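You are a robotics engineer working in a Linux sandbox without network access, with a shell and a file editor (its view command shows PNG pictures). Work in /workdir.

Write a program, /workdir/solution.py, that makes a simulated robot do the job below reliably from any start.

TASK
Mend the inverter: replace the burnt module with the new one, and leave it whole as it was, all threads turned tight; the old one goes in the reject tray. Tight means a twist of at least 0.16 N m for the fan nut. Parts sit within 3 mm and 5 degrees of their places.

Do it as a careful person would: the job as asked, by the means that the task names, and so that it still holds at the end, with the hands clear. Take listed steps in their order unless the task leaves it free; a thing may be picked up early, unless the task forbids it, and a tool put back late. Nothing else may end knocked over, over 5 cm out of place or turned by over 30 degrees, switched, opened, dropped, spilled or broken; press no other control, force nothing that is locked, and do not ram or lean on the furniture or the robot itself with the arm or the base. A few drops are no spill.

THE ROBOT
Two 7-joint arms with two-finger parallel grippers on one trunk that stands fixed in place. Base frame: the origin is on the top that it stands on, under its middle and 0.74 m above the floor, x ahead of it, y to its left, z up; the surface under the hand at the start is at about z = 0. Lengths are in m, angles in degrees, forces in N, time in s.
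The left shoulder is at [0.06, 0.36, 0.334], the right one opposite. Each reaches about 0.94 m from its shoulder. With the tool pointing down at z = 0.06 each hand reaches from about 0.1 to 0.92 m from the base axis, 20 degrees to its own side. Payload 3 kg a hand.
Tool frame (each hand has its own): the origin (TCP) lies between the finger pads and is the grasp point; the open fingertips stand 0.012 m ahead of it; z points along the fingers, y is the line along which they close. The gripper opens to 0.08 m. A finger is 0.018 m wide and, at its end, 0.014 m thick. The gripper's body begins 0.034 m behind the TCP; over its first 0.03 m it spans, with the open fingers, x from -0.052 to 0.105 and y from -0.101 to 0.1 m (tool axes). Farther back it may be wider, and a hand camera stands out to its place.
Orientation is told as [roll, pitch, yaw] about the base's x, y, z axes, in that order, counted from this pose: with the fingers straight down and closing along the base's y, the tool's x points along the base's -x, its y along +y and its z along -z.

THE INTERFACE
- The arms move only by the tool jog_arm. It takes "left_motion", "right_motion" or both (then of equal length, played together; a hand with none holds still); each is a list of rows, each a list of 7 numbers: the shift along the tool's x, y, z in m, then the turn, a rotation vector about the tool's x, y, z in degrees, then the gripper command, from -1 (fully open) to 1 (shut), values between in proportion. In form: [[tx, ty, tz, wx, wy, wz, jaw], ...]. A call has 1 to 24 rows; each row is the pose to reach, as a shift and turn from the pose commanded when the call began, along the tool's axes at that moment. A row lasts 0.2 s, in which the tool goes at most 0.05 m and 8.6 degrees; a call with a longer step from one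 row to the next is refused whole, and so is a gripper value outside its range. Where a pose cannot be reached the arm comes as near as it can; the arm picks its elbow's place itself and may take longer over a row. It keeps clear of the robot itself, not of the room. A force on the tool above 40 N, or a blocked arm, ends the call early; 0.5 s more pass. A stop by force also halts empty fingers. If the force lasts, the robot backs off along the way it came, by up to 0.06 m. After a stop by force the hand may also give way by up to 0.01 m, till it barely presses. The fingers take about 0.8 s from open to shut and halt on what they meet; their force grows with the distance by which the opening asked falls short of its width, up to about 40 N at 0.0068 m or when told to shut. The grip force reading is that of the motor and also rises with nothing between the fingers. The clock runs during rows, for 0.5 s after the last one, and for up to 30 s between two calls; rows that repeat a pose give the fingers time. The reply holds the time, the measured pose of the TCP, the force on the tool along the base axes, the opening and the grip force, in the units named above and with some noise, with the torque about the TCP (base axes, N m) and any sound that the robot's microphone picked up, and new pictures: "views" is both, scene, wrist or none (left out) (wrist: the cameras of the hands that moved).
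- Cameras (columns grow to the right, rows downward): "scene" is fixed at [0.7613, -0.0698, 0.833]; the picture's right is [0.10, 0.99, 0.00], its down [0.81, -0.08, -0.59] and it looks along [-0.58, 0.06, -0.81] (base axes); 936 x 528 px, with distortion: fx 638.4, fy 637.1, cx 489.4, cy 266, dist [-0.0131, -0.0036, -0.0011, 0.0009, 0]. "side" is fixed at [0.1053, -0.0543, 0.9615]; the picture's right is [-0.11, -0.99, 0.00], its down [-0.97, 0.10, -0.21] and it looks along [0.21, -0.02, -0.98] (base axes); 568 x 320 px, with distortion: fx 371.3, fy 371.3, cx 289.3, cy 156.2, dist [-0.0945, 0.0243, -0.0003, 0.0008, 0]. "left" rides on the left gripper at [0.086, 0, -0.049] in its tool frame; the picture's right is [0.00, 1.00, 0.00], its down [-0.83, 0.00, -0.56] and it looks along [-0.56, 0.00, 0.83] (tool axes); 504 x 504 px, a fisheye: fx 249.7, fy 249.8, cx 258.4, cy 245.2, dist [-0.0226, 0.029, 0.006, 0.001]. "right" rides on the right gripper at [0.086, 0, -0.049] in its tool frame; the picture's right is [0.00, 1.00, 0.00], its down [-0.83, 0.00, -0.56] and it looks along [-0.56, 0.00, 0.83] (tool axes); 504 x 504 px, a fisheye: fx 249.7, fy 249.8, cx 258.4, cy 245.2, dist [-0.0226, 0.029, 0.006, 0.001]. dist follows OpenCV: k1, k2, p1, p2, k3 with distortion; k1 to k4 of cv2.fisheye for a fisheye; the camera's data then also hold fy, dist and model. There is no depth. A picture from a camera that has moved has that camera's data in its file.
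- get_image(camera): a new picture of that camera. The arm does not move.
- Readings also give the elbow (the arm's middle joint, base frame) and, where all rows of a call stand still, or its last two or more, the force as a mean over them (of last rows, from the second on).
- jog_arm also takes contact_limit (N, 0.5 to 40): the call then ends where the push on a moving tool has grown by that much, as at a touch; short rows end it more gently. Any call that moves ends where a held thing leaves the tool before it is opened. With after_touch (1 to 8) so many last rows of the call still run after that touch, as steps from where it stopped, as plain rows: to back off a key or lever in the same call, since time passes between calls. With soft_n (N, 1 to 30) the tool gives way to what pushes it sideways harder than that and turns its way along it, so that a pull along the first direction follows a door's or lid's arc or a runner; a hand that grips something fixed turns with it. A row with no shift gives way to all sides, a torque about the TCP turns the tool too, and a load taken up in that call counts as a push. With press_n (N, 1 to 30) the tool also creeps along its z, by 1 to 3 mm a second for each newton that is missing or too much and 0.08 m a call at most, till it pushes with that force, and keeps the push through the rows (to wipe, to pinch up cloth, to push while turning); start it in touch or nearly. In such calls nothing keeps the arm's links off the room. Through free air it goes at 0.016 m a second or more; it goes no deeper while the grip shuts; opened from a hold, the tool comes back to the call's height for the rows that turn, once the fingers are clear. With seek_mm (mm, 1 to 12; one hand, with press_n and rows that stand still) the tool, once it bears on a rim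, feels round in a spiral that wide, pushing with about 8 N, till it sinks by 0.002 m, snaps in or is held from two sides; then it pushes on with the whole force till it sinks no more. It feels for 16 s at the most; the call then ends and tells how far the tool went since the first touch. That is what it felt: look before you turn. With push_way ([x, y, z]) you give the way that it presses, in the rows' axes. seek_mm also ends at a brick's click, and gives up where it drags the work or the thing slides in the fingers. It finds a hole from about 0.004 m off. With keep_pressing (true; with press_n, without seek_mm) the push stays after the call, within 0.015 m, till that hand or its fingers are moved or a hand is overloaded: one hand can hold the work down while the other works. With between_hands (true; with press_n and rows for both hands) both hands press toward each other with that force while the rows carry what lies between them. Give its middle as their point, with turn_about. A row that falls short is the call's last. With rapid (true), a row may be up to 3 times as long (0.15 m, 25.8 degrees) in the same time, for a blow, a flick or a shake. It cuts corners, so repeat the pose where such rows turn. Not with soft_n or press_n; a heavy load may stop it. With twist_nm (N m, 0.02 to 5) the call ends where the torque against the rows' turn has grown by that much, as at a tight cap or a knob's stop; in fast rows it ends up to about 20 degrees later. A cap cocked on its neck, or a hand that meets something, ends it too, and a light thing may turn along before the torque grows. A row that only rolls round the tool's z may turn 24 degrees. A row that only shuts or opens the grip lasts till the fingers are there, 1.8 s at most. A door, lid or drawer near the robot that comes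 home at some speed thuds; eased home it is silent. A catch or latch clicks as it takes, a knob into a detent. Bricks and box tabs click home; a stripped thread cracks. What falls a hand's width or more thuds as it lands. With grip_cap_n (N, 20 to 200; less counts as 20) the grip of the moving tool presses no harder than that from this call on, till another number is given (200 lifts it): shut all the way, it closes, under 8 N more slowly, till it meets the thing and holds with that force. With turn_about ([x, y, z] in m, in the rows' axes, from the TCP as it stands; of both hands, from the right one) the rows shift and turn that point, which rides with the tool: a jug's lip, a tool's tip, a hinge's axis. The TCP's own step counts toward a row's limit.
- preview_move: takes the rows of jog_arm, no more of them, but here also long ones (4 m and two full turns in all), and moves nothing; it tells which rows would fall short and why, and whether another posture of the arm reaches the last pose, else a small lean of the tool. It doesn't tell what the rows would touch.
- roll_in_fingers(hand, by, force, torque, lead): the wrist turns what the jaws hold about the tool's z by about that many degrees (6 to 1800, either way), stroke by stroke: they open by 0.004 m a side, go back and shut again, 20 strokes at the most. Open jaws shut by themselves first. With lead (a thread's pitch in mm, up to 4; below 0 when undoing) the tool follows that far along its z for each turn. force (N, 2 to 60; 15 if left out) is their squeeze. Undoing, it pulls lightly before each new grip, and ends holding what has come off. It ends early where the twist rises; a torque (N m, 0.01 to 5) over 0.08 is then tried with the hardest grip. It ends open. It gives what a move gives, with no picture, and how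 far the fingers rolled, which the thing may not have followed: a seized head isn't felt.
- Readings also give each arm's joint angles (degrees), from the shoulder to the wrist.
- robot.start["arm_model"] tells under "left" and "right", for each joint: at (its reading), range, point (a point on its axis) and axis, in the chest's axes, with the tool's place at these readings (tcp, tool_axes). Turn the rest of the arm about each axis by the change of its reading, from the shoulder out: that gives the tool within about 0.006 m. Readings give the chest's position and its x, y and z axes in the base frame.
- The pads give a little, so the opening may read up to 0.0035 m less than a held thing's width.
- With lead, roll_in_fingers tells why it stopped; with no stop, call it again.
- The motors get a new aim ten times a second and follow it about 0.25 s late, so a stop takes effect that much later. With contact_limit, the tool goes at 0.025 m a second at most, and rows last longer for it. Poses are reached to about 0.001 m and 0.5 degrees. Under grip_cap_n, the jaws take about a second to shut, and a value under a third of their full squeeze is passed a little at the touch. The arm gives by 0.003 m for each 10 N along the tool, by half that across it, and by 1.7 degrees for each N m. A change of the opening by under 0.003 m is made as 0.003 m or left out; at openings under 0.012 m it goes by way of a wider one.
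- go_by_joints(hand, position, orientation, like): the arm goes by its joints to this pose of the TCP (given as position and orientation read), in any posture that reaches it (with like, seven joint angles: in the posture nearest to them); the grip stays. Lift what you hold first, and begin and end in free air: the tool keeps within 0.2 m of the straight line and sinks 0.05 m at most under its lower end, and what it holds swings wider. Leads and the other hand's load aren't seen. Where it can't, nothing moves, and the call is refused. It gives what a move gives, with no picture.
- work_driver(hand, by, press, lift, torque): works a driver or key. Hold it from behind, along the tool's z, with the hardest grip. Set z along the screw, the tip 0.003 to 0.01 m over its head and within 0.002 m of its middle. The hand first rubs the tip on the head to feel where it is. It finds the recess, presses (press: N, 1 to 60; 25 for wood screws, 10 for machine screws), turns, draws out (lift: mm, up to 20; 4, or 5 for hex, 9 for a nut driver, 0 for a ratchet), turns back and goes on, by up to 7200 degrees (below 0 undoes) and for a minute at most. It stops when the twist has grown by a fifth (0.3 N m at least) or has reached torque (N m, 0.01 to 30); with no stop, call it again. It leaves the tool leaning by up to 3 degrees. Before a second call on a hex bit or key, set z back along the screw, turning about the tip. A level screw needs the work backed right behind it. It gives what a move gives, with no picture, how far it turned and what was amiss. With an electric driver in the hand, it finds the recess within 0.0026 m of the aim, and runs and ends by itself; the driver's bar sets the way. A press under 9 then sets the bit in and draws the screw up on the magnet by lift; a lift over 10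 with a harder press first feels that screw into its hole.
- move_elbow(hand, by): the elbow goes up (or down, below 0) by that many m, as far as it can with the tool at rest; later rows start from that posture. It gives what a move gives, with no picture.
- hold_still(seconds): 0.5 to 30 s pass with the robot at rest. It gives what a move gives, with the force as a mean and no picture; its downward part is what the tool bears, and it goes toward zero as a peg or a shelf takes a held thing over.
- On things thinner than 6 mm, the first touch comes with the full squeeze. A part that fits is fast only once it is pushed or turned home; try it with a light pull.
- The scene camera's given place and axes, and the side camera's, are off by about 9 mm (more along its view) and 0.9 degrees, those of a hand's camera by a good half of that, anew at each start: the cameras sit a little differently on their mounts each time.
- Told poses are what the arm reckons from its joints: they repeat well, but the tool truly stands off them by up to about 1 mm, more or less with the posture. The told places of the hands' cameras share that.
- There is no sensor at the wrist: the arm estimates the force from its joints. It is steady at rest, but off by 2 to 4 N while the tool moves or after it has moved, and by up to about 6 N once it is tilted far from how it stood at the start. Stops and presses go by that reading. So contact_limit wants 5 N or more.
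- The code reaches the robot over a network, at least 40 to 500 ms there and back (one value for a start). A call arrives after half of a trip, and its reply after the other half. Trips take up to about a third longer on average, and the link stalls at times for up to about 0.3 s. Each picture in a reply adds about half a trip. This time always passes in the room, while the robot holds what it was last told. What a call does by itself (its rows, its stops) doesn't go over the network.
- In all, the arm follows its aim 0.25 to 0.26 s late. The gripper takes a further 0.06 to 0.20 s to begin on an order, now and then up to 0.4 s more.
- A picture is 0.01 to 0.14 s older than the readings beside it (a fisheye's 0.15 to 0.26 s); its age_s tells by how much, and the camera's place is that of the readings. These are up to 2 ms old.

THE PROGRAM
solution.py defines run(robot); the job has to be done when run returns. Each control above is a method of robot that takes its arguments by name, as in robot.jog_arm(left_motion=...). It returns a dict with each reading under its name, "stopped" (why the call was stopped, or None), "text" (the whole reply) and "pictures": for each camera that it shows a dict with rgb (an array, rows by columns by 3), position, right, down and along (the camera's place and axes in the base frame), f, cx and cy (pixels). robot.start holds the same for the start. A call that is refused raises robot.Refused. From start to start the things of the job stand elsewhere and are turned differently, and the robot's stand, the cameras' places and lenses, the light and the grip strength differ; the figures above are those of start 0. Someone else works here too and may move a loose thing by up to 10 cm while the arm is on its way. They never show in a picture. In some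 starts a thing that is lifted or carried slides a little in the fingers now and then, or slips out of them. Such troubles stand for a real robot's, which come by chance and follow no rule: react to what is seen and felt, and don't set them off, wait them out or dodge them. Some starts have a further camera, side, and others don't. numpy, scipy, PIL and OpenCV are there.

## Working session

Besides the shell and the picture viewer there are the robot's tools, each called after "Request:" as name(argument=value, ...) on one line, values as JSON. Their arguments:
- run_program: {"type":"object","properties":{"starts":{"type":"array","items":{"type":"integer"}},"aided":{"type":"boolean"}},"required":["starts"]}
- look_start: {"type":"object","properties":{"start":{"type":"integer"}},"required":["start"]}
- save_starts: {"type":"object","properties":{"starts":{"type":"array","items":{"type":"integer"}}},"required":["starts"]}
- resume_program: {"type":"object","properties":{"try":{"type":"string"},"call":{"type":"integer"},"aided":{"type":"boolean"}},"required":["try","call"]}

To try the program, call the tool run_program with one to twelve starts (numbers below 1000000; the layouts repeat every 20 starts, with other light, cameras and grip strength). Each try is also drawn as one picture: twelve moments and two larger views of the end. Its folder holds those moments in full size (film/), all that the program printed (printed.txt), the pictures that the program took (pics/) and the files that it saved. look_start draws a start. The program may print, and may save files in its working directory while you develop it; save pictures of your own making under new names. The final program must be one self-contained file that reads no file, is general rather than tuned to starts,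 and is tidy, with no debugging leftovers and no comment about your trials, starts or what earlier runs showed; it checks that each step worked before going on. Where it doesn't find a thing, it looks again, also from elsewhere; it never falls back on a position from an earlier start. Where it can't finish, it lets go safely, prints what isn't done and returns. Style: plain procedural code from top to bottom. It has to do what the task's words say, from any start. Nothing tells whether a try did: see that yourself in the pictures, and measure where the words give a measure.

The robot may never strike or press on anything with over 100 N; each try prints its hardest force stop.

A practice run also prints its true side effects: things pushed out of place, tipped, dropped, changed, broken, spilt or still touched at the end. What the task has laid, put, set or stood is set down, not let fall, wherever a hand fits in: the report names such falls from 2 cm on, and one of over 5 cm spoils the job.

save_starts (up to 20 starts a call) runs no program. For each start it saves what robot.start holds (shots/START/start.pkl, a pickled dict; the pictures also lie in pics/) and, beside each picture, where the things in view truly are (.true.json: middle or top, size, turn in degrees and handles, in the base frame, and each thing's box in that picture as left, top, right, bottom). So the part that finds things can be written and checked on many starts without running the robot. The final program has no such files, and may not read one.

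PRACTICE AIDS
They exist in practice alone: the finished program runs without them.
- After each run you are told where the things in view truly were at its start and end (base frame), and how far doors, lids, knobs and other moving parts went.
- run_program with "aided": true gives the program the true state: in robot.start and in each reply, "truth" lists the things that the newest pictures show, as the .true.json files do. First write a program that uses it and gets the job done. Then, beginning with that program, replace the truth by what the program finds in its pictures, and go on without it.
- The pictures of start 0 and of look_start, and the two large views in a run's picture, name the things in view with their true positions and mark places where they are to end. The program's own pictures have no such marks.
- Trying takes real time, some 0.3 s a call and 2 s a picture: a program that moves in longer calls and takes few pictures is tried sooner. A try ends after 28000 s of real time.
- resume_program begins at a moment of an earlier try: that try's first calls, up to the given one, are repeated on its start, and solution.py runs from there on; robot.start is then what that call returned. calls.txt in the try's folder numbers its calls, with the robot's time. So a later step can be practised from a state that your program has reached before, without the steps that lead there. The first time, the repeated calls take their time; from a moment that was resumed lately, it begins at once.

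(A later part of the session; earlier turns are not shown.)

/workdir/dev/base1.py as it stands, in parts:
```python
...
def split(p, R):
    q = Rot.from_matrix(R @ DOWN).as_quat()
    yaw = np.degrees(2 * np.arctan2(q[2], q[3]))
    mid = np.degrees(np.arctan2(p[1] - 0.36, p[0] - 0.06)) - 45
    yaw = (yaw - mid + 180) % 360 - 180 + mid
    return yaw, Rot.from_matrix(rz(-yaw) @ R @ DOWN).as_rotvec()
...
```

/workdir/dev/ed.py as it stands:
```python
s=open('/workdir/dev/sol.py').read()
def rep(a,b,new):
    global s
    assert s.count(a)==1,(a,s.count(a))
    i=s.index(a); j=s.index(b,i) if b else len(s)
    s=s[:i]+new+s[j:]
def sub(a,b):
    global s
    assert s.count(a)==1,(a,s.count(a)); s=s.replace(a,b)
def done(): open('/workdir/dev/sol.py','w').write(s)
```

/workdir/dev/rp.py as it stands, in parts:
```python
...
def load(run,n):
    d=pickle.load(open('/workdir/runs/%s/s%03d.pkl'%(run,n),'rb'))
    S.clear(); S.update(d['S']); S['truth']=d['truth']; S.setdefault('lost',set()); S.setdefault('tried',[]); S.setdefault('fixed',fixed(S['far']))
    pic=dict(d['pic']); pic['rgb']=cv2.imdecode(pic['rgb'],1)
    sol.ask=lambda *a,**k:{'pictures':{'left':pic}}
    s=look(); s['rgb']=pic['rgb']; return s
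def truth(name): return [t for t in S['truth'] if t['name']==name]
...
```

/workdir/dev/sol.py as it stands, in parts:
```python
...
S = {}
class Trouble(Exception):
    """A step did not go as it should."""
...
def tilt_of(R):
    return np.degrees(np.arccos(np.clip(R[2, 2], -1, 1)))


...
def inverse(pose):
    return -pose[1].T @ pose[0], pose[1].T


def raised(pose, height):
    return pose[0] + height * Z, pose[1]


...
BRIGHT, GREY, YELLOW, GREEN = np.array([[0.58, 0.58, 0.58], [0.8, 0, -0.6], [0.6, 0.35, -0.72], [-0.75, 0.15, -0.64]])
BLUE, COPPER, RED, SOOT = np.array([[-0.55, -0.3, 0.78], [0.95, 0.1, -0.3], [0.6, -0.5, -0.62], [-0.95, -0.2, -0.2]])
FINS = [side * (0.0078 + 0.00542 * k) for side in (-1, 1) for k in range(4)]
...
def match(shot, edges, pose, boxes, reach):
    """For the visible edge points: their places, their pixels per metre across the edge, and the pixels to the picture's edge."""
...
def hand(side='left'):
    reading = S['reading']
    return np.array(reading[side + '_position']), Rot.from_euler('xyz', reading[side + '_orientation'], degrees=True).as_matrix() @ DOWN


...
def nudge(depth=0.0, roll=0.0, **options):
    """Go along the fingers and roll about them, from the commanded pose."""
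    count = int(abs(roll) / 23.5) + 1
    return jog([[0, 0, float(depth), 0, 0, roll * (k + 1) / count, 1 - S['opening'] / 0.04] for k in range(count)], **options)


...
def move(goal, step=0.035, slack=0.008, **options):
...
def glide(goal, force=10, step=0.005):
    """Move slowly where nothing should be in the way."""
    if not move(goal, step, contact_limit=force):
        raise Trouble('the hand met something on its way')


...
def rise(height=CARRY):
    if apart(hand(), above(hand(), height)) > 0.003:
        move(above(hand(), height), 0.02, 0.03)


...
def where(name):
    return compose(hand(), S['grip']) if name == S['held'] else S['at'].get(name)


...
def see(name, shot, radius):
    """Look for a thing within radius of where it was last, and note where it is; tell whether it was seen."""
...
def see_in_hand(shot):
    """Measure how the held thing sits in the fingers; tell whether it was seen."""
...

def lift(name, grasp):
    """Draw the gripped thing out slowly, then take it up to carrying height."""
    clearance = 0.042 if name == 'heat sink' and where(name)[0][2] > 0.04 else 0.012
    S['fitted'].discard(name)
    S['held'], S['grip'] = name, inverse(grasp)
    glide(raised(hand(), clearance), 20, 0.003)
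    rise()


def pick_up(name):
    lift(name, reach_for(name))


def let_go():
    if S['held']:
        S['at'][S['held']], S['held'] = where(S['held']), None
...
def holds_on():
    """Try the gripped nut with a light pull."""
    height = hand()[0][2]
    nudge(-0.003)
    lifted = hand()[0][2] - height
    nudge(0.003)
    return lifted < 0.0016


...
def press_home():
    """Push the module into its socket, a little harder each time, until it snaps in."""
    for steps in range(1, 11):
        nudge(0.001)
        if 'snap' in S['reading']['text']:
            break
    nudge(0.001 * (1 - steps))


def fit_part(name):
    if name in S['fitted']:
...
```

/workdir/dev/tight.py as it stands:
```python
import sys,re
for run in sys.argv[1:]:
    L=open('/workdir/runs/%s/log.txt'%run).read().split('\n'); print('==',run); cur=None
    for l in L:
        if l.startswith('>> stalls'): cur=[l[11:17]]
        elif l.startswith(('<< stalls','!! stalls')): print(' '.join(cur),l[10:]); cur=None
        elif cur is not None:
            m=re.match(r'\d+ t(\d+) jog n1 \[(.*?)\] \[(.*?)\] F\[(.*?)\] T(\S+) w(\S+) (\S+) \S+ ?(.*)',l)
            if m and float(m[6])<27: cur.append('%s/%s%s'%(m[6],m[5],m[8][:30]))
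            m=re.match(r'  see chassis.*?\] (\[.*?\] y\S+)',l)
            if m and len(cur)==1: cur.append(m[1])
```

View /workdir/view/a.png

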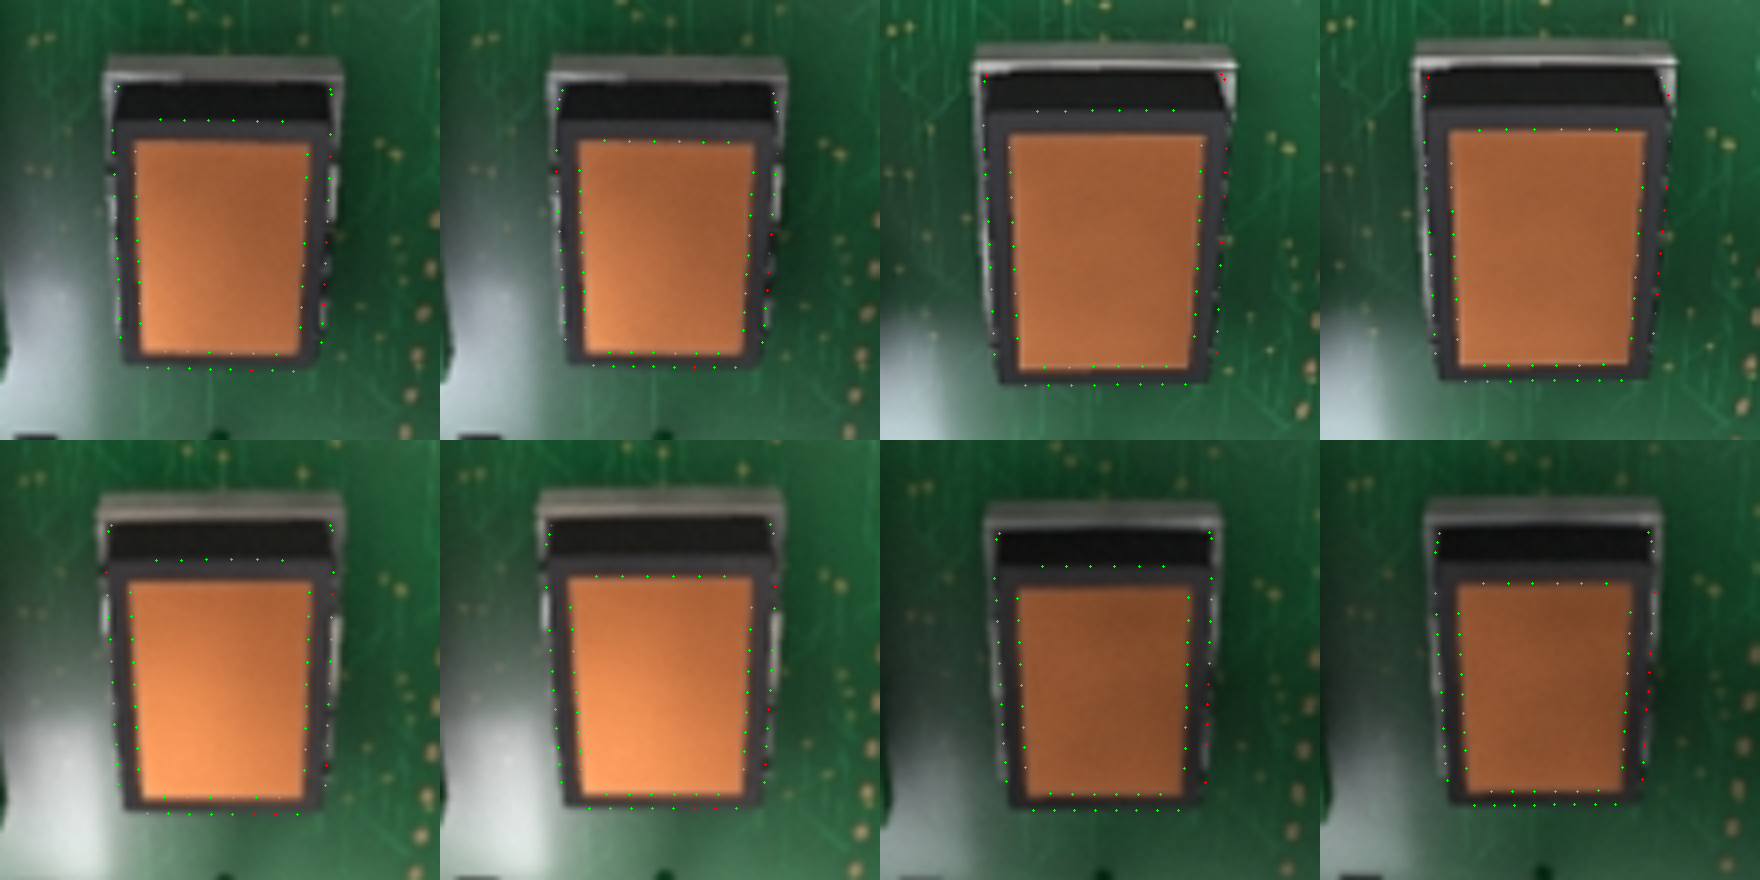

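```bash
cd /workdir; f(){ grep -v "preview\|  shot" | sed "s/\[[-0-9,]*\] *$//; s/stopped[^']*grew[^']*'/TOUCH/" | cut -c1-${1:-200}; }; for s in 10 0 3 12; do echo == $s; grep -B2 -A3 "heard: pop" runs/025_start$s/log.txt | f 260; done; echo; grep -h "heard: pop" runs/025_*/log.txt | cut -c1-110
```

```text
== 10
184 t373 jog n11 [254.0, 44.4, 49.1] [0.1, 0.1, -89.3] F[-1.2, -0.4, 1.6] T0.04 w51.8 0.0 
185 t375 jog n1 [253.9, 44.4, 49.1] [0.1, 0.1, -89.3] F[-1.0, 0.0, 1.9] T0.04 w35.2 42.0 
186 t377 jog n6 [254.4, 44.6, 61.1] [0.1, 0.1, -89.3] F[-0.9, -0.1, -1.9] T-0.08 w35.2 42.3 [48,10,8,160,-8,10,-25] ['heard: pop']
187 t379 jog n5 [253.5, 44.7, 139.8] [0.1, 0.1, -89.3] F[-2.1, 0.0, -0.7] T-0.13 w35.2 41.6 
>> place_in_tray ['burnt module']
== 0
185 t354 jog n11 [304.2, 45.3, 49.2] [0.0, 0.3, -89.9] F[-0.6, -0.2, 0.0] T-0.1 w51.8 0.0 
186 t356 jog n1 [304.1, 45.2, 49.3] [0.0, 0.3, -89.9] F[-0.4, -0.2, 0.2] T-0.08 w35.2 39.6 
187 t358 jog n5 [304.7, 45.1, 61.3] [0.0, 0.3, -89.9] F[1.5, 0.0, -2.7] T0.04 w35.2 39.7 [39,12,11,155,-12,13,-29] ['heard: pop']
188 t360 jog n5 [304.3, 45.6, 139.9] [0.0, 0.3, -89.9] F[-0.4, 0.1, 1.0] T0.0 w35.2 39.6 
>> place_in_tray ['burnt module']
== 3
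177 t337 jog n11 [303.7, 44.9, 48.9] [0.3, 0.0, -90.0] F[-0.3, 0.8, -0.9] T0.18 w51.7 0.0 
178 t339 jog n1 [303.7, 44.9, 49.0] [0.3, 0.0, -90.0] F[-0.5, 0.7, -0.9] T0.17 w35.3 30.1 
179 t341 jog n5 [303.9, 44.9, 60.9] [0.3, 0.0, -90.0] F[-0.2, 1.2, -1.0] T-0.06 w35.3 29.6 [37,13,12,155,-13,12,-28] ['heard: pop']
180 t342 jog n5 [303.2, 45.0, 140.0] [0.3, 0.0, -90.0] F[-1.2, 1.3, 0.5] T-0.05 w35.3 30.1 
>> place_in_tray ['burnt module']
== 12
184 t316 jog n12 [354.3, 45.5, 49.1] [0.0, -0.1, -90.9] F[0.0, -1.0, 0.9] T0.12 w51.8 0.1 
185 t318 jog n1 [353.6, 45.6, 49.0] [0.1, 0.0, -90.8] F[0.6, -0.7, 1.4] T0.03 w35.4 30.5 
186 t320 jog n5 [354.1, 45.9, 61.2] [0.4, 0.1, -90.7] F[-0.1, -1.2, -1.4] T-0.12 w35.4 31.1 [35,16,10,150,-12,15,-35] ['heard: pop']
187 t321 jog n5 [354.2, 45.9, 139.7] [0.4, 0.1, -90.7] F[-0.3, -2.1, -1.1] T-0.24 w35.4 30.9 
>> place_in_tray ['burnt module']
--
>> set_down ['[380.0, 370.0, 18.0] y0.0 t0.0']
330 t591 jog n2 [380.7, 371.8, 140.9] [3.3, 6.5, -88.9] F[0.8, -1.4, -16.2] T-0.08 w35.5 30.7 
331 t594 jog n20 [380.3, 371.3, 79.4] [4.1, 5.7, -89.0] F[0.1, -1.2, -0.8] T0.02 w35.5 30.9 [-14,1,4,169,-44,7,-55] ['heard: pop', "stopped in row 16 (left hand): the force on the tool changed by as much as was asked; the commanded pose now lies on the row's l
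!! set_down something is in the way of the new module
!! lay_aside something is in the way of the new module
!! withdraw something is in the way of the new module

187 t358 jog n5 [304.7, 45.1, 61.3] [0.0, 0.3, -89.9] F[1.5, 0.0, -2.7] T0.04 w35.2 39.7 [39,12,11,155,-12,13,
186 t332 jog n6 [353.9, -55.8, 61.8] [0.0, -0.1, -89.9] F[2.1, 1.2, -0.4] T0.02 w35.4 30.7 [66,23,-10,135,10,2
186 t377 jog n6 [254.4, 44.6, 61.1] [0.1, 0.1, -89.3] F[-0.9, -0.1, -1.9] T-0.08 w35.2 42.3 [48,10,8,160,-8,10
187 t378 jog n5 [303.1, 43.8, 61.5] [-0.3, -0.3, -90.2] F[0.3, -1.0, -1.8] T-0.02 w35.3 31.7 [38,12,12,155,-10
186 t320 jog n5 [354.1, 45.9, 61.2] [0.4, 0.1, -90.7] F[-0.1, -1.2, -1.4] T-0.12 w35.4 31.1 [35,16,10,150,-12,
331 t594 jog n20 [380.3, 371.3, 79.4] [4.1, 5.7, -89.0] F[0.1, -1.2, -0.8] T0.02 w35.5 30.9 [-14,1,4,169,-44,7
186 t316 jog n6 [303.8, -5.0, 60.9] [0.2, -0.2, -90.0] F[1.5, 1.0, 0.0] T0.01 w35.2 43.6 [62,16,-5,148,5,16,-3
178 t350 jog n6 [354.3, -4.1, 61.7] [-0.4, 0.1, -89.3] F[-0.6, 0.5, -0.7] T-0.08 w35.1 44.5 [51,19,0,142,1,19,
186 t353 jog n6 [254.8, -55.1, 60.7] [-0.2, -0.1, -90.2] F[-1.3, -1.1, -1.4] T-0.15 w35.3 38.3 [78,18,-11,144,
179 t341 jog n5 [303.9, 44.9, 60.9] [0.3, 0.0, -90.0] F[-0.2, 1.2, -1.0] T-0.06 w35.3 29.6 [37,13,12,155,-13,1
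189 t329 jog n6 [303.8, 45.3, 60.9] [0.2, 0.1, -90.1] F[-1.2, 2.4, -2.1] T-0.06 w35.2 45.2 [60,12,-7,156,6,12,
187 t333 jog n5 [252.3, 45.5, 61.4] [0.0, 0.0, -90.7] F[0.7, -2.4, 0.2] T0.24 w35.3 35.9 [49,10,8,160,-7,10,-2
189 t398 jog n5 [304.9, 44.2, 61.2] [-0.2, 0.4, -90.3] F[-0.1, 0.9, -2.5] T-0.15 w35.2 40.3 [36,13,13,155,-13,
```

```bash
cd /workdir; f(){ grep -v "preview\|  shot" | sed "s/\[[-0-9,]*\] *$//; s/stopped[^']*grew[^']*'/TOUCH/" | cut -c1-${1:-200}; }; echo == 16; grep -B12 -A25 -m1 "^!! line_up" runs/025_start16/log.txt | f 190; echo == 0; grep -B3 -A32 -m1 "held thing left" runs/025_start0/log.txt | f 190
```

```text
== 16
195 t379 jog n2 [217.2, -82.8, 57.6] [-1.5, -0.8, -90.1] F[1.1, -0.7, -0.5] T0.06 w52.2 0.0 
196 t380 jog n2 [217.2, -82.8, 57.6] [-1.7, -0.3, -90.1] F[-0.2, -0.1, -0.6] T0.01 w52.2 0.0 
197 t381 jog n2 [218.3, -83.5, 58.8] [-1.7, -0.3, -89.6] F[1.2, -1.7, 1.6] T0.03 w52.2 0.0 
198 t383 jog n4 [217.4, -82.9, 47.8] [-1.5, -0.7, -90.1] F[1.9, -0.7, -0.5] T-0.07 w52.2 0.0 
199 t386 jog n11 [216.9, -83.9, 28.2] [-1.9, -0.5, -90.2] F[2.0, -1.0, 0.6] T0.04 w52.2 0.0 
200 t388 jog n1 [216.8, -84.1, 29.1] [-1.8, -0.5, -90.1] F[1.1, 0.8, 2.1] T0.08 w37.2 44.3 
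201 t389 jog n5 [217.0, -84.0, 40.0] [-1.9, -0.5, -90.1] F[1.3, -1.1, -0.7] T0.04 w36.6 41.6 
202 t391 jog n7 [216.3, -83.8, 139.7] [-1.9, -0.5, -90.2] F[2.1, -1.4, -1.4] T-0.09 w36.6 41.4 
>> line_up ['new module', '0.014', '[0.0, 0.0]', 'None']
203 t393 jog n6 [354.5, -3.6, 140.4] [0.0, 0.1, -89.6] F[0.8, -0.8, -0.6] T0.18 w36.6 41.6 
  inhand new module False [0.34, 0.34, 0.33, 0.29] slide [0.0, 0.0, 0.0] [0.0, 0.0, 0.0] [354.5, -3.6, 126.4] y0.4 t0.1 err [-0.5, -1.6, 0.4] yaw 0.0 tilt 17
!! line_up the new module has shifted in the fingers
!! fit_part the new module has shifted in the fingers
>> withdraw 
205 t395 jog n2 [354.3, -3.8, 140.5] [0.0, 0.1, -89.6] F[0.8, -1.0, -0.6] T0.2 w36.6 41.9 
>> lay_aside 
>> free_spot ['new module']
<< free_spot [440.0, 140.0, 18.0] y0.0 t0.0 0.4s
207 t398 jog n6 [440.2, 140.0, 139.6] [0.0, 0.0, -89.8] F[2.0, -0.9, 0.0] T0.11 w36.6 41.5 
  inhand new module False [0.41, 0.37, 0.37, 0.35] slide [0.0, 0.0, 0.0] [0.0, 0.0, 0.0] [440.2, 140.0, 125.6] y0.2 t0.0 err [-0.8, -1.0, 0.6] yaw 0.0 tilt 17
  see heat sink 0.016 True [0.99, 0.99, 0.89] [349.9, 188.8, 23.3] y0.1 t0.3 err [-0.1, -0.2, 0.3] yaw 0.0 tilt 0 0.1s
  see right nut 0.016 True [0.96, 0.96, 0.94] [259.3, 58.0, 14.0] y90.2 t0.0 err [-0.7, -1.0, -1.0] yaw -23.0 tilt 0 0.0s
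>> free_spot ['new module']
<< free_spot [440.0, 140.0, 18.0] y0.0 t0.0 0.1s
>> set_down ['[440.0, 140.0, 18.0] y0.0 t0.0']
210 t403 jog n20 [439.6, 139.6, 47.6] [0.0, 0.0, -89.8] F[1.4, -0.4, -0.6] T0.09 w36.6 41.1 
211 t406 jog n12 [440.8, 139.8, 36.9] [-0.1, -0.1, -90.3] F[2.3, -0.4, 0.7] T-0.15 w36.6 41.1 [37,21,-5,147,9,13,-67] ["stopped in row 8 (left hand): the force on the tool changed by as much
212 t407 jog n1 [440.8, 139.9, 36.8] [-0.1, -0.1, -90.3] F[2.1, -0.2, 0.5] T-0.15 w50.4 0.0 
213 t408 jog n4 [440.3, 140.5, 56.9] [-0.1, -0.1, -90.3] F[1.0, -0.8, -0.5] T0.03 w50.4 0.1 
214 t410 jog n6 [439.8, 139.9, 139.8] [-0.1, -0.1, -90.3] F[2.2, 0.2, -1.2] T0.03 w50.4 0.1 
  see new module 0.016 True [0.99, 0.99, 0.87] [445.0, 141.0, 17.7] y0.1 t0.8 err [-0.0, -0.0, -0.3] yaw 0.0 tilt 0 0.0s
>> fit_part ['new module']
>> pick_up_true ['new module']
== 0
256 t471 jog n12 [360.0, 240.1, 36.1] [-0.1, 0.2, -90.2] F[0.3, -1.3, 0.0] T-0.07 w66.2 0.0 
257 t473 jog n1 [359.9, 240.1, 36.2] [-0.1, 0.2, -90.1] F[-0.3, 0.1, -0.2] T0.07 w49.8 40.3 
258 t475 jog n6 [359.9, 240.3, 47.3] [-0.1, 0.2, -90.1] F[0.2, -0.9, -2.8] T-0.24 w49.8 40.5 
259 t477 jog n6 [360.0, 240.6, 134.1] [0.2, 0.0, -90.2] F[-1.0, 0.0, 1.2] T-0.13 w9.9 0.0 [15,-14,8,170,5,23,-72] ['stopped in row 5 (left hand): the held thing left the tool; the commanded 
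!! pick_up_true the heat sink has slipped out of the fingers
!! fit_part the heat sink has slipped out of the fingers
>> withdraw 
260 t478 jog n1 [360.0, 240.6, 133.6] [0.1, 0.1, -90.2] F[-0.8, 0.0, 0.5] T-0.07 w24.0 0.0 
261 t479 jog n2 [359.4, 240.6, 140.7] [0.1, 0.1, -90.2] F[1.1, -0.8, 1.1] T0.0 w24.0 0.0 
>> fit_part ['heat sink']
>> pick_up_true ['heat sink']
>> search ['heat sink']
>> examine ['heat sink', '[0.36, 0.2406]']
264 t483 jog n14 [376.4, 234.7, 160.0] [0.0, 0.3, 173.2] F[0.1, -1.0, 0.0] T-0.05 w24.0 0.1 
267 t488 jog n18 [375.9, 234.2, 159.5] [-0.2, 0.1, -66.4] F[0.5, -0.7, 0.4] T-0.13 w24.0 0.0 
270 t493 jog n17 [376.1, 234.3, 159.9] [-0.2, -0.1, 53.1] F[0.6, -0.9, -1.0] T-0.02 w24.0 0.1 
<< examine [357.7, 240.3, 23.1] y0.3 t0.2 | 322.0 21.6s
<< search True 21.6s
  found [357.7, 240.3, 23.1] y0.3 t0.2 err [-0.3, 0.3, 0.1] yaw 0.0 tilt 0
>> choose_grasp ['heat sink']
<< choose_grasp [0.0, 0.0, 12.0] y0.0 t180.0 | [0.0, 0.0, 12.0] y0.0 t180.0 0.0s
  grasp [357.7, 240.3, 35.1] lean 0 roll -0 wrist -23 rel -0 stance 0
273 t520 jog n21 [357.1, 239.6, 140.3] [-0.3, 0.0, -89.8] F[0.2, -1.2, 1.5] T0.15 w66.2 0.1 
  see heat sink 0.016 True [0.99, 0.99, 0.77] [357.8, 240.3, 23.5] y0.3 t0.5 err [-0.2, 0.3, 0.5] yaw 0.0 tilt 0 0.1s
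275 t525 jog n16 [358.0, 240.8, 65.3] [0.2, 0.0, -89.7] F[0.5, -1.7, 0.3] T0.06 w66.2 0.0 
  see heat sink 0.016 True [0.99, 0.99, 0.77] [358.0, 240.5, 23.5] y0.3 t0.3 err [-0.0, 0.5, 0.5] yaw 0.0 tilt 0 0.1s
```

```bash
cd /workdir; f(){ grep -v "preview\|  shot" | sed "s/\[[-0-9,]*\] *$//; s/stopped[^']*grew[^']*'/TOUCH/" | cut -c1-${1:-200}; }; echo == 10; grep -B14 -A22 -m1 "^!! " runs/025_start10/log.txt | f 190; echo == 16;  grep "see new" runs/025_start16/log.txt | cut -c1-160
```

```text
== 10
54 t123 jog n12 [254.5, 107.1, 96.2] [0.1, 0.2, 43.1] F[-2.1, -0.9, 1.6] T0.0 w21.8 28.6 
>> holds_on 
55 t124 jog n1 [254.1, 107.0, 96.2] [0.2, 0.2, 42.9] F[0.2, -1.5, -9.2] T0.0 w21.8 28.4 
56 t125 jog n1 [253.6, 106.9, 96.4] [0.2, 0.3, 42.9] F[-5.9, 1.0, 0.9] T-0.02 w21.8 29.5 
<< holds_on True 0.0s
57 t127 jog n1 [253.6, 106.9, 96.3] [0.2, 0.2, 42.9] F[-1.0, -0.9, 0.4] T-0.03 w34.8 0.0 
58 t130 jog n12 [254.4, 106.8, 96.5] [0.1, 0.0, 122.4] F[-0.5, -1.6, 1.5] T0.06 w34.8 0.0 
59 t132 jog n1 [253.5, 106.4, 96.6] [0.3, -0.2, 122.6] F[-3.2, 0.0, 1.9] T0.04 w22.6 31.7 
60 t135 jog n12 [253.7, 106.6, 97.5] [0.2, 0.0, 42.9] F[-3.5, -1.1, 2.3] T-0.05 w22.4 31.1 
>> holds_on 
61 t136 jog n1 [253.8, 106.5, 99.2] [0.0, 0.4, 43.2] F[-3.3, -1.0, 0.0] T-0.1 w22.4 31.1 
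62 t137 jog n1 [254.3, 106.7, 98.4] [-0.1, 0.3, 42.9] F[-4.2, -0.9, 1.5] T-0.06 w21.6 27.6 
<< holds_on False 0.0s
63 t138 jog n5 [254.2, 106.7, 98.2] [-0.1, 0.3, 42.9] F[-2.1, -1.0, 2.8] T-0.02 w21.6 33.7 [20,-6,37,170,15,15,85] ["stopped in row 1 (left hand): the force on the tool changed by as much as
!! take_off the hand met something on its way
>> withdraw 
64 t141 jog n10 [254.4, 106.4, 140.3] [-0.1, 0.4, 42.9] F[-1.1, 0.1, -0.1] T-0.02 w21.6 33.5 
>> lay_aside 
>> free_spot ['left nut']
<< free_spot [160.0, -80.0, 15.0] y0.0 t0.0 0.1s
66 t146 jog n19 [160.2, -79.6, 138.2] [0.3, 0.1, -89.9] F[-0.3, 1.9, 2.6] T0.1 w21.6 34.0 
  inhand left nut True [0.62, 0.62, 0.62, 0.59] slide [0.0, 0.0, -0.6] [0.0, 0.0, 0.0] [160.2, -79.6, 130.1] y0.1 t0.3 err [1.2, -0.6, 0.1] yaw -69.0 tilt 1
  see new module 0.016 True [1.0, 1.0, 0.67] [136.5, 19.1, 18.3] y151.4 t1.5 err [0.5, -0.9, 0.3] yaw -29.0 tilt 0 0.0s
>> free_spot ['left nut']
<< free_spot [160.0, -80.0, 15.0] y0.0 t0.0 0.0s
>> set_down ['[160.0, -80.0, 15.0] y0.0 t0.0']
69 t152 jog n22 [159.9, -80.0, 38.5] [-0.2, 0.2, -89.8] F[-1.1, -1.4, 0.7] T0.03 w21.6 32.8 
70 t155 jog n12 [160.3, -80.1, 23.3] [-0.2, 0.2, -90.4] F[-2.1, -0.1, 1.1] T0.04 w21.6 33.2 [52,26,19,142,-33,15,11] ["stopped in row 10 (left hand): the force on the tool changed by as much
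71 t156 jog n1 [159.2, -79.9, 23.2] [-0.2, 0.1, -90.4] F[-1.4, -0.5, 0.6] T0.04 w35.6 0.1 
72 t158 jog n4 [159.4, -79.6, 43.3] [-0.2, 0.1, -90.4] F[-0.9, -0.7, -0.6] T0.04 w35.6 0.1 
73 t160 jog n6 [159.1, -79.9, 139.6] [-0.2, 0.1, -90.4] F[-2.1, 0.1, -0.2] T-0.02 w35.6 0.1 
  see left nut 0.016 True [0.92, 0.9, 0.9] [159.4, -80.0, 15.0] y-0.1 t0.2 err [1.4, -1.0, -0.0] yaw -69.0 tilt 0 0.0s
>> take_off ['left nut']
== 16
  see new module 0.4 True [1.0, 0.86, 0.86, 0.59] [217.5, -83.4, 16.2] y1.6 t21.1 err [1.5, -0.4, 1.2] yaw 1.0 tilt 19 0.7s
  see new module 0.016 True [1.0, 1.0, 1.0] [217.1, -83.0, 14.7] y0.8 t19.1 err [1.1, 0.0, -0.3] yaw 0.0 tilt 18 0.0s
  see new module 0.016 True [1.0, 1.0, 1.0] [217.6, -83.3, 14.8] y0.4 t18.0 err [1.6, -0.3, -0.2] yaw 0.0 tilt 18 0.0s
  see new module 0.016 True [0.95, 0.93, 0.55] [216.4, -82.4, 15.0] y0.7 t20.0 err [0.4, 0.6, -0.0] yaw 0.0 tilt 18 0.1s
  see new module 0.016 True [0.99, 0.97, 0.74] [216.4, -83.5, 14.0] y0.0 t16.3 err [0.4, -0.5, -1.0] yaw 0.0 tilt 18 0.1s
  see new module 0.016 True [0.99, 0.99, 0.87] [445.0, 141.0, 17.7] y0.1 t0.8 err [-0.0, -0.0, -0.3] yaw 0.0 tilt 0 0.0s
  see new module 0.016 True [0.96, 0.96, 0.89] [445.1, 140.8, 17.4] y0.1 t0.3 err [0.1, -0.2, -0.6] yaw 0.0 tilt 0 0.1s
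  see new module 0.016 True [0.89, 0.89, 0.5] [445.2, 141.0, 18.2] y0.2 t0.5 err [0.2, -0.0, 0.2] yaw 0.0 tilt 0 0.1s
  see new module 0.016 True [0.82, 0.82, 0.77] [354.6, -5.2, 34.0] y0.6 t0.8 err [0.6, -0.2, -1.0] yaw 0.0 tilt 0 0.1s
```

```bash
cd /workdir/dev; cat > t18.py <<'E'
# replay all see / inhand calls of given names; report errors incl. tilt
from rp import *
import re,collections
names=sys.argv[1].split(','); st=collections.defaultdict(list)
TN={'chassis': 'inverter chassis', 'heat sink': 'finned heat sink', 'left nut': 'fan nut', 'right nut': 'fan nut'}
for run in sys.argv[2:]:
    L=open('/workdir/runs/%s/log.txt'%run).read().split('\n')
    for i,l in enumerate(L):
        if "!! check_seated" in l: break
        if not l.startswith('  shot'): continue
        n=int(l.split()[1]); s=None
        if n<=5: continue
        for m in L[i+1:i+7]:
            if m.startswith('>> check'): continue
            g=re.match(r'  see (.*?) (0\.\d+) (True|False) \[([\d.]*)',m); h=re.match(r'  inhand (.*?) (True|False) \[([\d.]*)',m)
            if not (g or h): break
            name=(g or h)[1]
            if name not in names: continue
            s=s or load(run,n); Q.clear()
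            if g: ok0,q0=g[3]=='True',float(g[4] or 0); ok=see(name,s,float(g[2]))
            else: ok0,q0=h[2]=='True',float(h[3]); ok=see_in_hand(s)
            pose=where(name); c=[t for t in truth(TN.get(name,name)) if 'centre' in t]
            if ok!=ok0: print('  differ',run,n,name,bool(h),ok0,q0,ok,max(Q))
            if ok and c:
                p=pose[0]+(pose[1]@[.018,0,.047] if name=='chassis' else 0); t=min(c,key=lambda t:np.linalg.norm(p-t['centre'])); e=np.linalg.norm(p-t['centre'])*1e3; et=abs(tilt_of(pose[1])-t['tilt'])
                if e>2.2 or et>4: print('  bad',run,n,name,bool(h),'e %.1f tilt %.1f/%d q %.2f'%(e,tilt_of(pose[1]),t['tilt'],max(Q)))
                st[name+(' hand' if h else '')].append((e,et,q0,max(Q)))
for k,v in st.items(): v=np.array(v); print('  %-22s n%d err %.2f/%.1f tilt %.2f/%.1f q old %.2f/%.2f new %.2f/%.2f'%(k,len(v),v[:,0].mean(),v[:,0].max(),v[:,1].mean(),v[:,1].max(),v[:,2].mean(),v[:,2].min(),v[:,3].mean(),v[:,3].min()))
E
R=$(cd ../runs; ls -d 025_*); python3 t18.py "new module,burnt module" $R; sed -i 's/\[0.95, 0.1, -0.3\]/[0.82, -0.15, -0.55]/' sol.py;  python3 t18.py "new module" $R
```

```text
  bad 025_start1 28 burnt module False e 4.6 tilt 1.8/0 q 0.71
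  bad 025_start1 34 new module False e 0.8 tilt 9.9/0 q 0.92
  bad 025_start10 31 new module False e 2.5 tilt 0.7/0 q 1.00
  bad 025_start10 34 new module False e 2.2 tilt 1.2/0 q 0.94
  bad 025_start11 8 new module False e 3.3 tilt 0.7/0 q 1.00
  bad 025_start11 12 new module False e 2.2 tilt 0.5/0 q 1.00
  bad 025_start11 16 new module False e 2.8 tilt 0.5/0 q 0.98
  bad 025_start12 12 new module False e 2.5 tilt 14.8/15 q 1.00
  bad 025_start12 30 new module False e 0.7 tilt 9.3/0 q 0.91
  bad 025_start17 12 new module False e 2.5 tilt 0.7/0 q 1.00
  bad 025_start17 34 new module False e 0.7 tilt 8.7/0 q 0.92
  bad 025_start4 31 new module False e 1.7 tilt 8.0/0 q 0.84
  bad 025_start6 8 new module False e 2.7 tilt 4.7/5 q 0.96
  bad 025_start9 8 new module False e 3.0 tilt 8.9/8 q 1.00
  bad 025_start9 16 new module False e 2.3 tilt 7.8/8 q 1.00
  bad 025_start9 27 new module False e 1.4 tilt 12.5/8 q 0.95
  bad 025_start9 29 new module False e 0.9 tilt 12.8/8 q 0.96
  bad 025_start9 31 new module False e 1.3 tilt 13.5/8 q 0.95
  new module             n95 err 1.25/3.3 tilt 1.29/9.9 q old 0.96/0.78 new 0.96/0.78
  burnt module hand      n14 err 1.38/2.0 tilt 0.46/0.9 q old 0.71/0.50 new 0.71/0.50
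  burnt module           n16 err 1.37/4.6 tilt 0.72/1.8 q old 0.89/0.71 new 0.89/0.71
  new module hand        n32 err 1.20/2.1 tilt 0.53/1.2 q old 0.91/0.80 new 0.91/0.80
  bad 025_start0 8 new module False e 2.7 tilt 8.1/8 q 1.00
  bad 025_start10 29 new module False e 2.4 tilt 3.6/0 q 0.99
  bad 025_start10 31 new module False e 2.4 tilt 0.9/0 q 1.00
  bad 025_start11 8 new module False e 3.0 tilt 1.0/0 q 1.00
  bad 025_start11 12 new module False e 2.2 tilt 0.6/0 q 1.00
  bad 025_start11 16 new module False e 3.0 tilt 0.8/0 q 0.98
  bad 025_start12 12 new module False e 2.4 tilt 14.5/15 q 1.00
  bad 025_start6 8 new module False e 2.6 tilt 4.7/5 q 0.96
  bad 025_start6 32 new module False e 1.5 tilt 11.0/6 q 0.91
  bad 025_start9 8 new module False e 2.8 tilt 9.1/8 q 1.00
  bad 025_start9 27 new module False e 1.3 tilt 12.6/8 q 0.95
  bad 025_start9 29 new module False e 0.9 tilt 13.0/8 q 0.95
  bad 025_start9 31 new module False e 1.3 tilt 13.5/8 q 0.95
  new module             n95 err 1.22/3.0 tilt 1.04/5.5 q old 0.96/0.78 new 0.96/0.82
  new module hand        n32 err 1.20/2.1 tilt 0.54/1.1 q old 0.91/0.80 new 0.90/0.80
```

```bash
cd /workdir/dev; cat > /tmp/e1.py <<'E'
import sys; sys.path.insert(0,'/workdir/dev')
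from ed import *
rep("def lift(name, grasp):","def pick_up(name):",'''def lift(name, grasp):
    """Draw the gripped thing out slowly, and unless the chassis comes with it, take it up to carrying height."""
    start, clearance = hand(), 0.042 if name == 'heat sink' and where(name)[0][2] > 0.04 else 0.012
    S['fitted'].discard(name)
    S['held'], S['grip'] = name, inverse(grasp)
    glide(raised(start, clearance), 20, 0.003)
    if S['reading']['left_force'][2] < -11:
        move(start, 0.002)
        S['held'] = None
        S['fitted'].add(name)
        raise Trouble(f'the {name} is fast on the chassis')
    rise()


''')
sub('''    nudge(0.001 * (1 - steps))
''','''    nudge(0.001 * (1 - steps))
    if not holds_on():
        raise Trouble('the new module does not snap in')
''')
sub('"""Try the gripped nut with a light pull."""','"""Try the gripped part with a light pull."""')
done()
E
python3 /tmp/e1.py; cd ..; grep -h -A1 "" /dev/null; python3 - <<'E'
import re,glob
# force right after the lift glide, and tightening summary
for f in sorted(glob.glob('/workdir/runs/025_start*/log.txt')):
    L=open(f).read().split('\n'); out=[]
    for a,b in zip(L,L[1:]):
        m=re.match(r'\d+ t\d+ jog n1 \[.*?, ([\d.]+)\].* w([\d.]+) ([\d.]+)',a); n=re.match(r'\d+ t\d+ jog n(\d+) \[.*?, ([\d.]+)\] \[.*?\] F\[.*?, ([-\d.]+)\] T\S+ w([\d.]+) ([\d.]+)',b)
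        if m and n and float(m[3])>20 and float(n[5])>20 and float(n[2])>float(m[1])+8: out.append('%s:%s'%(n[4][:2],n[3]))
    print(f[-14:-8],' '.join(out))
E
python3 dev/tight.py 025_start0 025_start3 025_start14 | cut -c1-220
```

```text
start0 49:-0.7 49:-1.9 35:-2.7 49:-1.0 35:-0.8 49:-2.8 49:-3.6 49:-1.1 22:0.4 22:-0.5
start1 49:-0.8 49:-2.6 35:-0.4 49:-0.1 35:-1.1 35:-15.1 35:-14.2
tart10 49:-0.6 49:-2.1 35:-1.9 49:-1.0 35:0.4 49:-2.8 49:-1.8 21:0.2 23:-1.0
tart11 49:-1.9 49:-4.0 35:-1.8 35:-1.2 35:-1.8 49:-2.7 49:-1.5 22:-1.2 23:-0.9
tart12 49:-1.6 49:-3.0 35:-1.4 35:-0.4 35:-16.0 35:-15.7
tart14 49:0.3 49:-3.5 35:0.0 35:0.0 49:-3.3 49:-2.1 23:0.3 23:0.5
tart16 49:-3.1 49:-1.9 35:-0.7 36:-0.7 35:-0.7 49:-3.9 49:-1.4 21:-0.8 21:-0.6
tart17 49:-1.3 49:-2.0 35:-1.4 49:-2.3 35:-1.0 35:-15.7 35:-17.3
start3 49:-0.2 49:-3.0 35:-1.0 35:-0.6 49:-2.4 49:-1.4 22:-0.5 22:0.5
start4 49:-1.9 49:-3.5 35:-2.1 35:-2.8 35:-16.4 35:-17.2 35:-16.0 35:-14.9
start6 49:-0.6 49:-2.2 35:0.2 35:-0.3 49:0.6 35:-0.9 49:-2.5 49:0.3 23:0.9 23:0.5
start9 49:-2.3 49:-3.7 35:-2.5 49:-2.7 35:-0.8 49:-4.9 49:-1.2 22:-0.2 21:-2.1
== 025_start0
'left  [302.1, 46.3, 0.3] y0.0 23.0/-0.08 23.0/0.04 23.0/0.06 23.0/0.14 23.0/0.13 23.0/0.07 23.0/0.15 23.0/-0.1 23.0/0.02 23.0/-0.01 False 1.2s
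'right [302.3, 46.3, 0.1] y0.1 22.7/0.0 22.7/0.02 22.7/0.09 22.7/0.1 22.7/0.1 22.7/0.16 22.7/-0.06 22.7/0.11 22.7/0.06 22.7/-0.08 False 1.3s
'left  [302.4, 46.4, 0.1] y0.0 23.2/0.15 23.2/0.06 23.2/-0.02 23.2/0.11 23.2/0.05 23.2/0.1 23.2/0.19 23.2/0.13 23.2/-0.04 23.2/-0.04 False 1.2s
'right [302.2, 46.3, 0.3] y0.0 22.7/0.12 22.7/0.06 22.7/0.24 22.7/0.11 22.7/0.02 22.7/0.11 22.6/0.11 22.6/0.18 22.6/0.19 22.6/0.16 False 1.1s
'left  [302.1, 46.2, 0.1] y0.0 23.0/0.24 23.0/-0.08 23.0/0.03 23.0/0.18 23.2/0.31 22.1/-0.02 21.8/0.18 21.8/0.43 21.8/0.54 22.6/0.51 False 1.0s
'right [302.1, 46.3, 0.2] y0.1 22.6/0.24 23.2/0.35 22.2/-0.11 22.1/0.42 23.2/0.1 22.6/-0.14 21.8/0.35 23.0/0.37 True 0.9s
'left  [302.3, 46.2, 0.3] y0.1 22.6/0.21 23.2/0.17 22.2/-0.03 22.2/0.5 23.2/0.23 22.6/-0.01 22.1/0.64 23.0/0.21 True 1.0s
'right [301.9, 46.0, -0.0] y0.1 21.8/0.31 22.9/0.52 22.9/0.29 21.8/0.08 22.6/0.5 True 1.3s
== 025_start3
'left  [303.1, 44.6, 0.1] y0.0 23.2/0.07 23.2/0.06 23.2/0.07 23.2/0.11 23.2/0.16 23.2/0.24 23.2/0.14 23.2/0.14 23.2/0.1 23.2/0.03 False 1.2s
'right [303.1, 44.7, -0.2] y0.1 22.0/0.01 22.0/0.11 22.0/0.08 22.0/0.09 22.0/0.13 22.0/0.02 22.0/0.18 22.0/0.12 22.0/0.2 22.0/0.14 False 1.2s
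'left  [303.0, 44.9, 0.3] y0.0 22.8/-0.01 22.8/0.08 22.8/0.1 22.8/0.08 22.8/0.05 22.8/0.03 22.8/-0.02 22.8/0.12 22.8/0.22 22.8/0.23 False 1.1s
'right [303.0, 44.8, 0.0] y0.0 22.0/0.15 22.0/0.15 22.0/0.34 22.0/0.21 22.0/0.19 22.0/0.32 22.0/0.48 22.0/0.34 22.0/0.2 22.0/0.29 False 1.3s
'left  [302.9, 44.9, 0.4] y-0.0 23.2/0.06 23.2/0.19 23.2/0.36 23.2/0.17 22.0/-0.05 21.7/0.27 21.7/0.44 22.4/0.5 23.2/0.28 22.0/0.09 False 1.4s
'right [302.7, 44.7, 0.1] y0.1 22.0/0.35 23.2/0.25 22.8/0.1 21.7/0.49 22.8/0.41 True 1.3s
'left  [302.9, 44.9, 0.3] y-0.0 22.0/0.29 22.0/0.59 23.2/0.33 22.4/0.1 22.0/0.42 23.2/0.2 True 1.3s
'right [302.8, 45.1, -0.0] y-0.1 21.7/0.08 22.4/0.4 23.2/0.18 22.4/-0.04 22.0/0.48 23.2/0.26 True 1.2s
== 025_start14
'left  [302.6, -4.5, 0.3] y-0.6 22.7/0.0 22.7/-0.08 22.7/0.1 22.7/0.09 22.7/-0.14 22.7/0.0 22.7/0.13 22.7/0.04 22.7/0.13 22.7/-0.06 False 1.1s
'right [302.7, -4.5, -0.0] y-0.5 22.7/0.07 22.7/0.05 22.6/0.09 22.6/-0.03 22.6/0.07 22.6/0.03 22.6/-0.02 22.6/0.08 22.6/0.21 22.6/0.1 False 1.2s
'left  [302.1, -4.6, -0.1] y-0.6 22.7/0.19 22.7/-0.01 22.7/0.15 22.7/0.08 22.6/0.01 22.6/-0.02 22.6/0.08 22.6/0.26 22.6/0.11 22.7/0.25 False 1.1s
'right [303.0, -4.5, 0.2] y-0.6 22.6/0.05 22.6/0.27 22.6/0.22 22.6/0.3 22.7/0.2 22.7/0.38 22.7/0.24 22.7/0.42 22.7/0.33 22.7/0.27 False 1.2s
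'left  [302.3, -4.3, 0.1] y-0.6 22.7/0.1 22.7/0.44 22.9/0.34 23.0/0.16 21.8/-0.23 21.8/0.43 22.6/0.39 23.2/0.33 22.2/0.14 22.2/0.35 False 1.2s
'right [302.9, -4.3, -0.0] y-0.6 22.9/0.12 23.4/0.37 22.1/-0.19 22.6/0.38 23.4/0.06 22.6/0.04 22.2/0.46 23.4/0.42 True 1.3s
'left  [302.0, -4.2, -0.1] y-1.0 22.1/0.05 23.0/0.27 22.7/0.02 21.8/0.6 22.7/0.3 True 1.1s
'right [302.8, -4.4, 0.1] y-0.9 22.1/0.2 23.0/0.23 22.7/0.21 21.8/0.15 23.0/0.53 True 1.0s
```

```bash
cd /workdir; python3 - <<'E'
import re,glob
for st in (0,6,9,10,14):
    L=open('/workdir/runs/025_start%d/log.txt'%st).read().split('\n'); out=[]; last=None; ctx=''
    for l in L:
        if re.match('>> (take_off|reject|fit_part|run_down|stalls|inspect)',l): ctx=l[3:].replace("'",'')[:22]
        m=re.match(r'  see chassis 0.016 True \[.*?\] (\[.*?\]) y(\S+).*err (\[.*?\])',l)
        if m:
            p=[round(a-b) for a,b in zip(eval(m[1]),eval(m[3]))][:2]
            if p!=last: out.append('%s%s'%(ctx,p)); last=p
    print(st,' '.join(out))
E
cat runs/025_start9/calls.txt | head -5; ls runs/025_start9 | head -80 | tr '\n' ' '
```

```text
0 [304, 45] run_down [left nut][303, 46] stalls [left nut][302, 46]
6 [254, 45] take_off [right nut][253, 46] run_down [left nut][252, 47]
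9 [304, 45] fit_part [new module][303, 45] run_down [right nut][302, 46] stalls [left nut][302, 45] stalls [right nut][301, 45] stalls [left nut][301, 46] stalls [right nut][301, 45] inspect [fan bracket |[301, 46]
10 [254, 45] take_off [right nut][253, 45] run_down [right nut][252, 45] run_down [right nut][252, 46] stalls [left nut][252, 45] stalls [right nut][252, 46]
14 [304, -5] run_down [right nut][304, -4] run_down [right nut][303, -4] stalls [left nut][302, -4]
1 1.4 s jog_arm
2 2.9 s jog_arm
3 6.7 s jog_arm
4 9.6 s jog_arm
5 10.0 s get_image
calls.txt film film.png log.txt pics printed.txt s001.pkl s002.pkl s003.pkl s004.pkl s005.pkl s006.pkl s007.pkl s008.pkl s009.pkl s010.pkl s011.pkl s012.pkl s013.pkl s014.pkl s015.pkl s016.pkl s017.pkl s018.pkl s019.pkl s020.pkl s021.pkl s022.pkl s023.pkl s024.pkl s025.pkl s026.pkl s027.pkl s028.pkl s029.pkl s030.pkl s031.pkl s032.pkl s033.pkl s034.pkl s035.pkl s036.pkl s037.pkl s038.pkl s039.pkl s040.pkl s041.pkl s042.pkl s043.pkl s044.pkl s045.pkl s046.pkl s047.pkl s048.pkl s049.pkl s050.pkl s051.pkl s052.pkl s053.pkl s054.pkl s055.pkl s056.pkl s057.pkl s058.pkl s059.pkl s060.pkl s061.pkl s062.pkl s063.pkl s064.pkl s065.pkl s066.pkl s067.pkl s068.pkl s069.pkl s070.pkl s071.pkl s072.pkl s073.pkl s074.pkl 
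```

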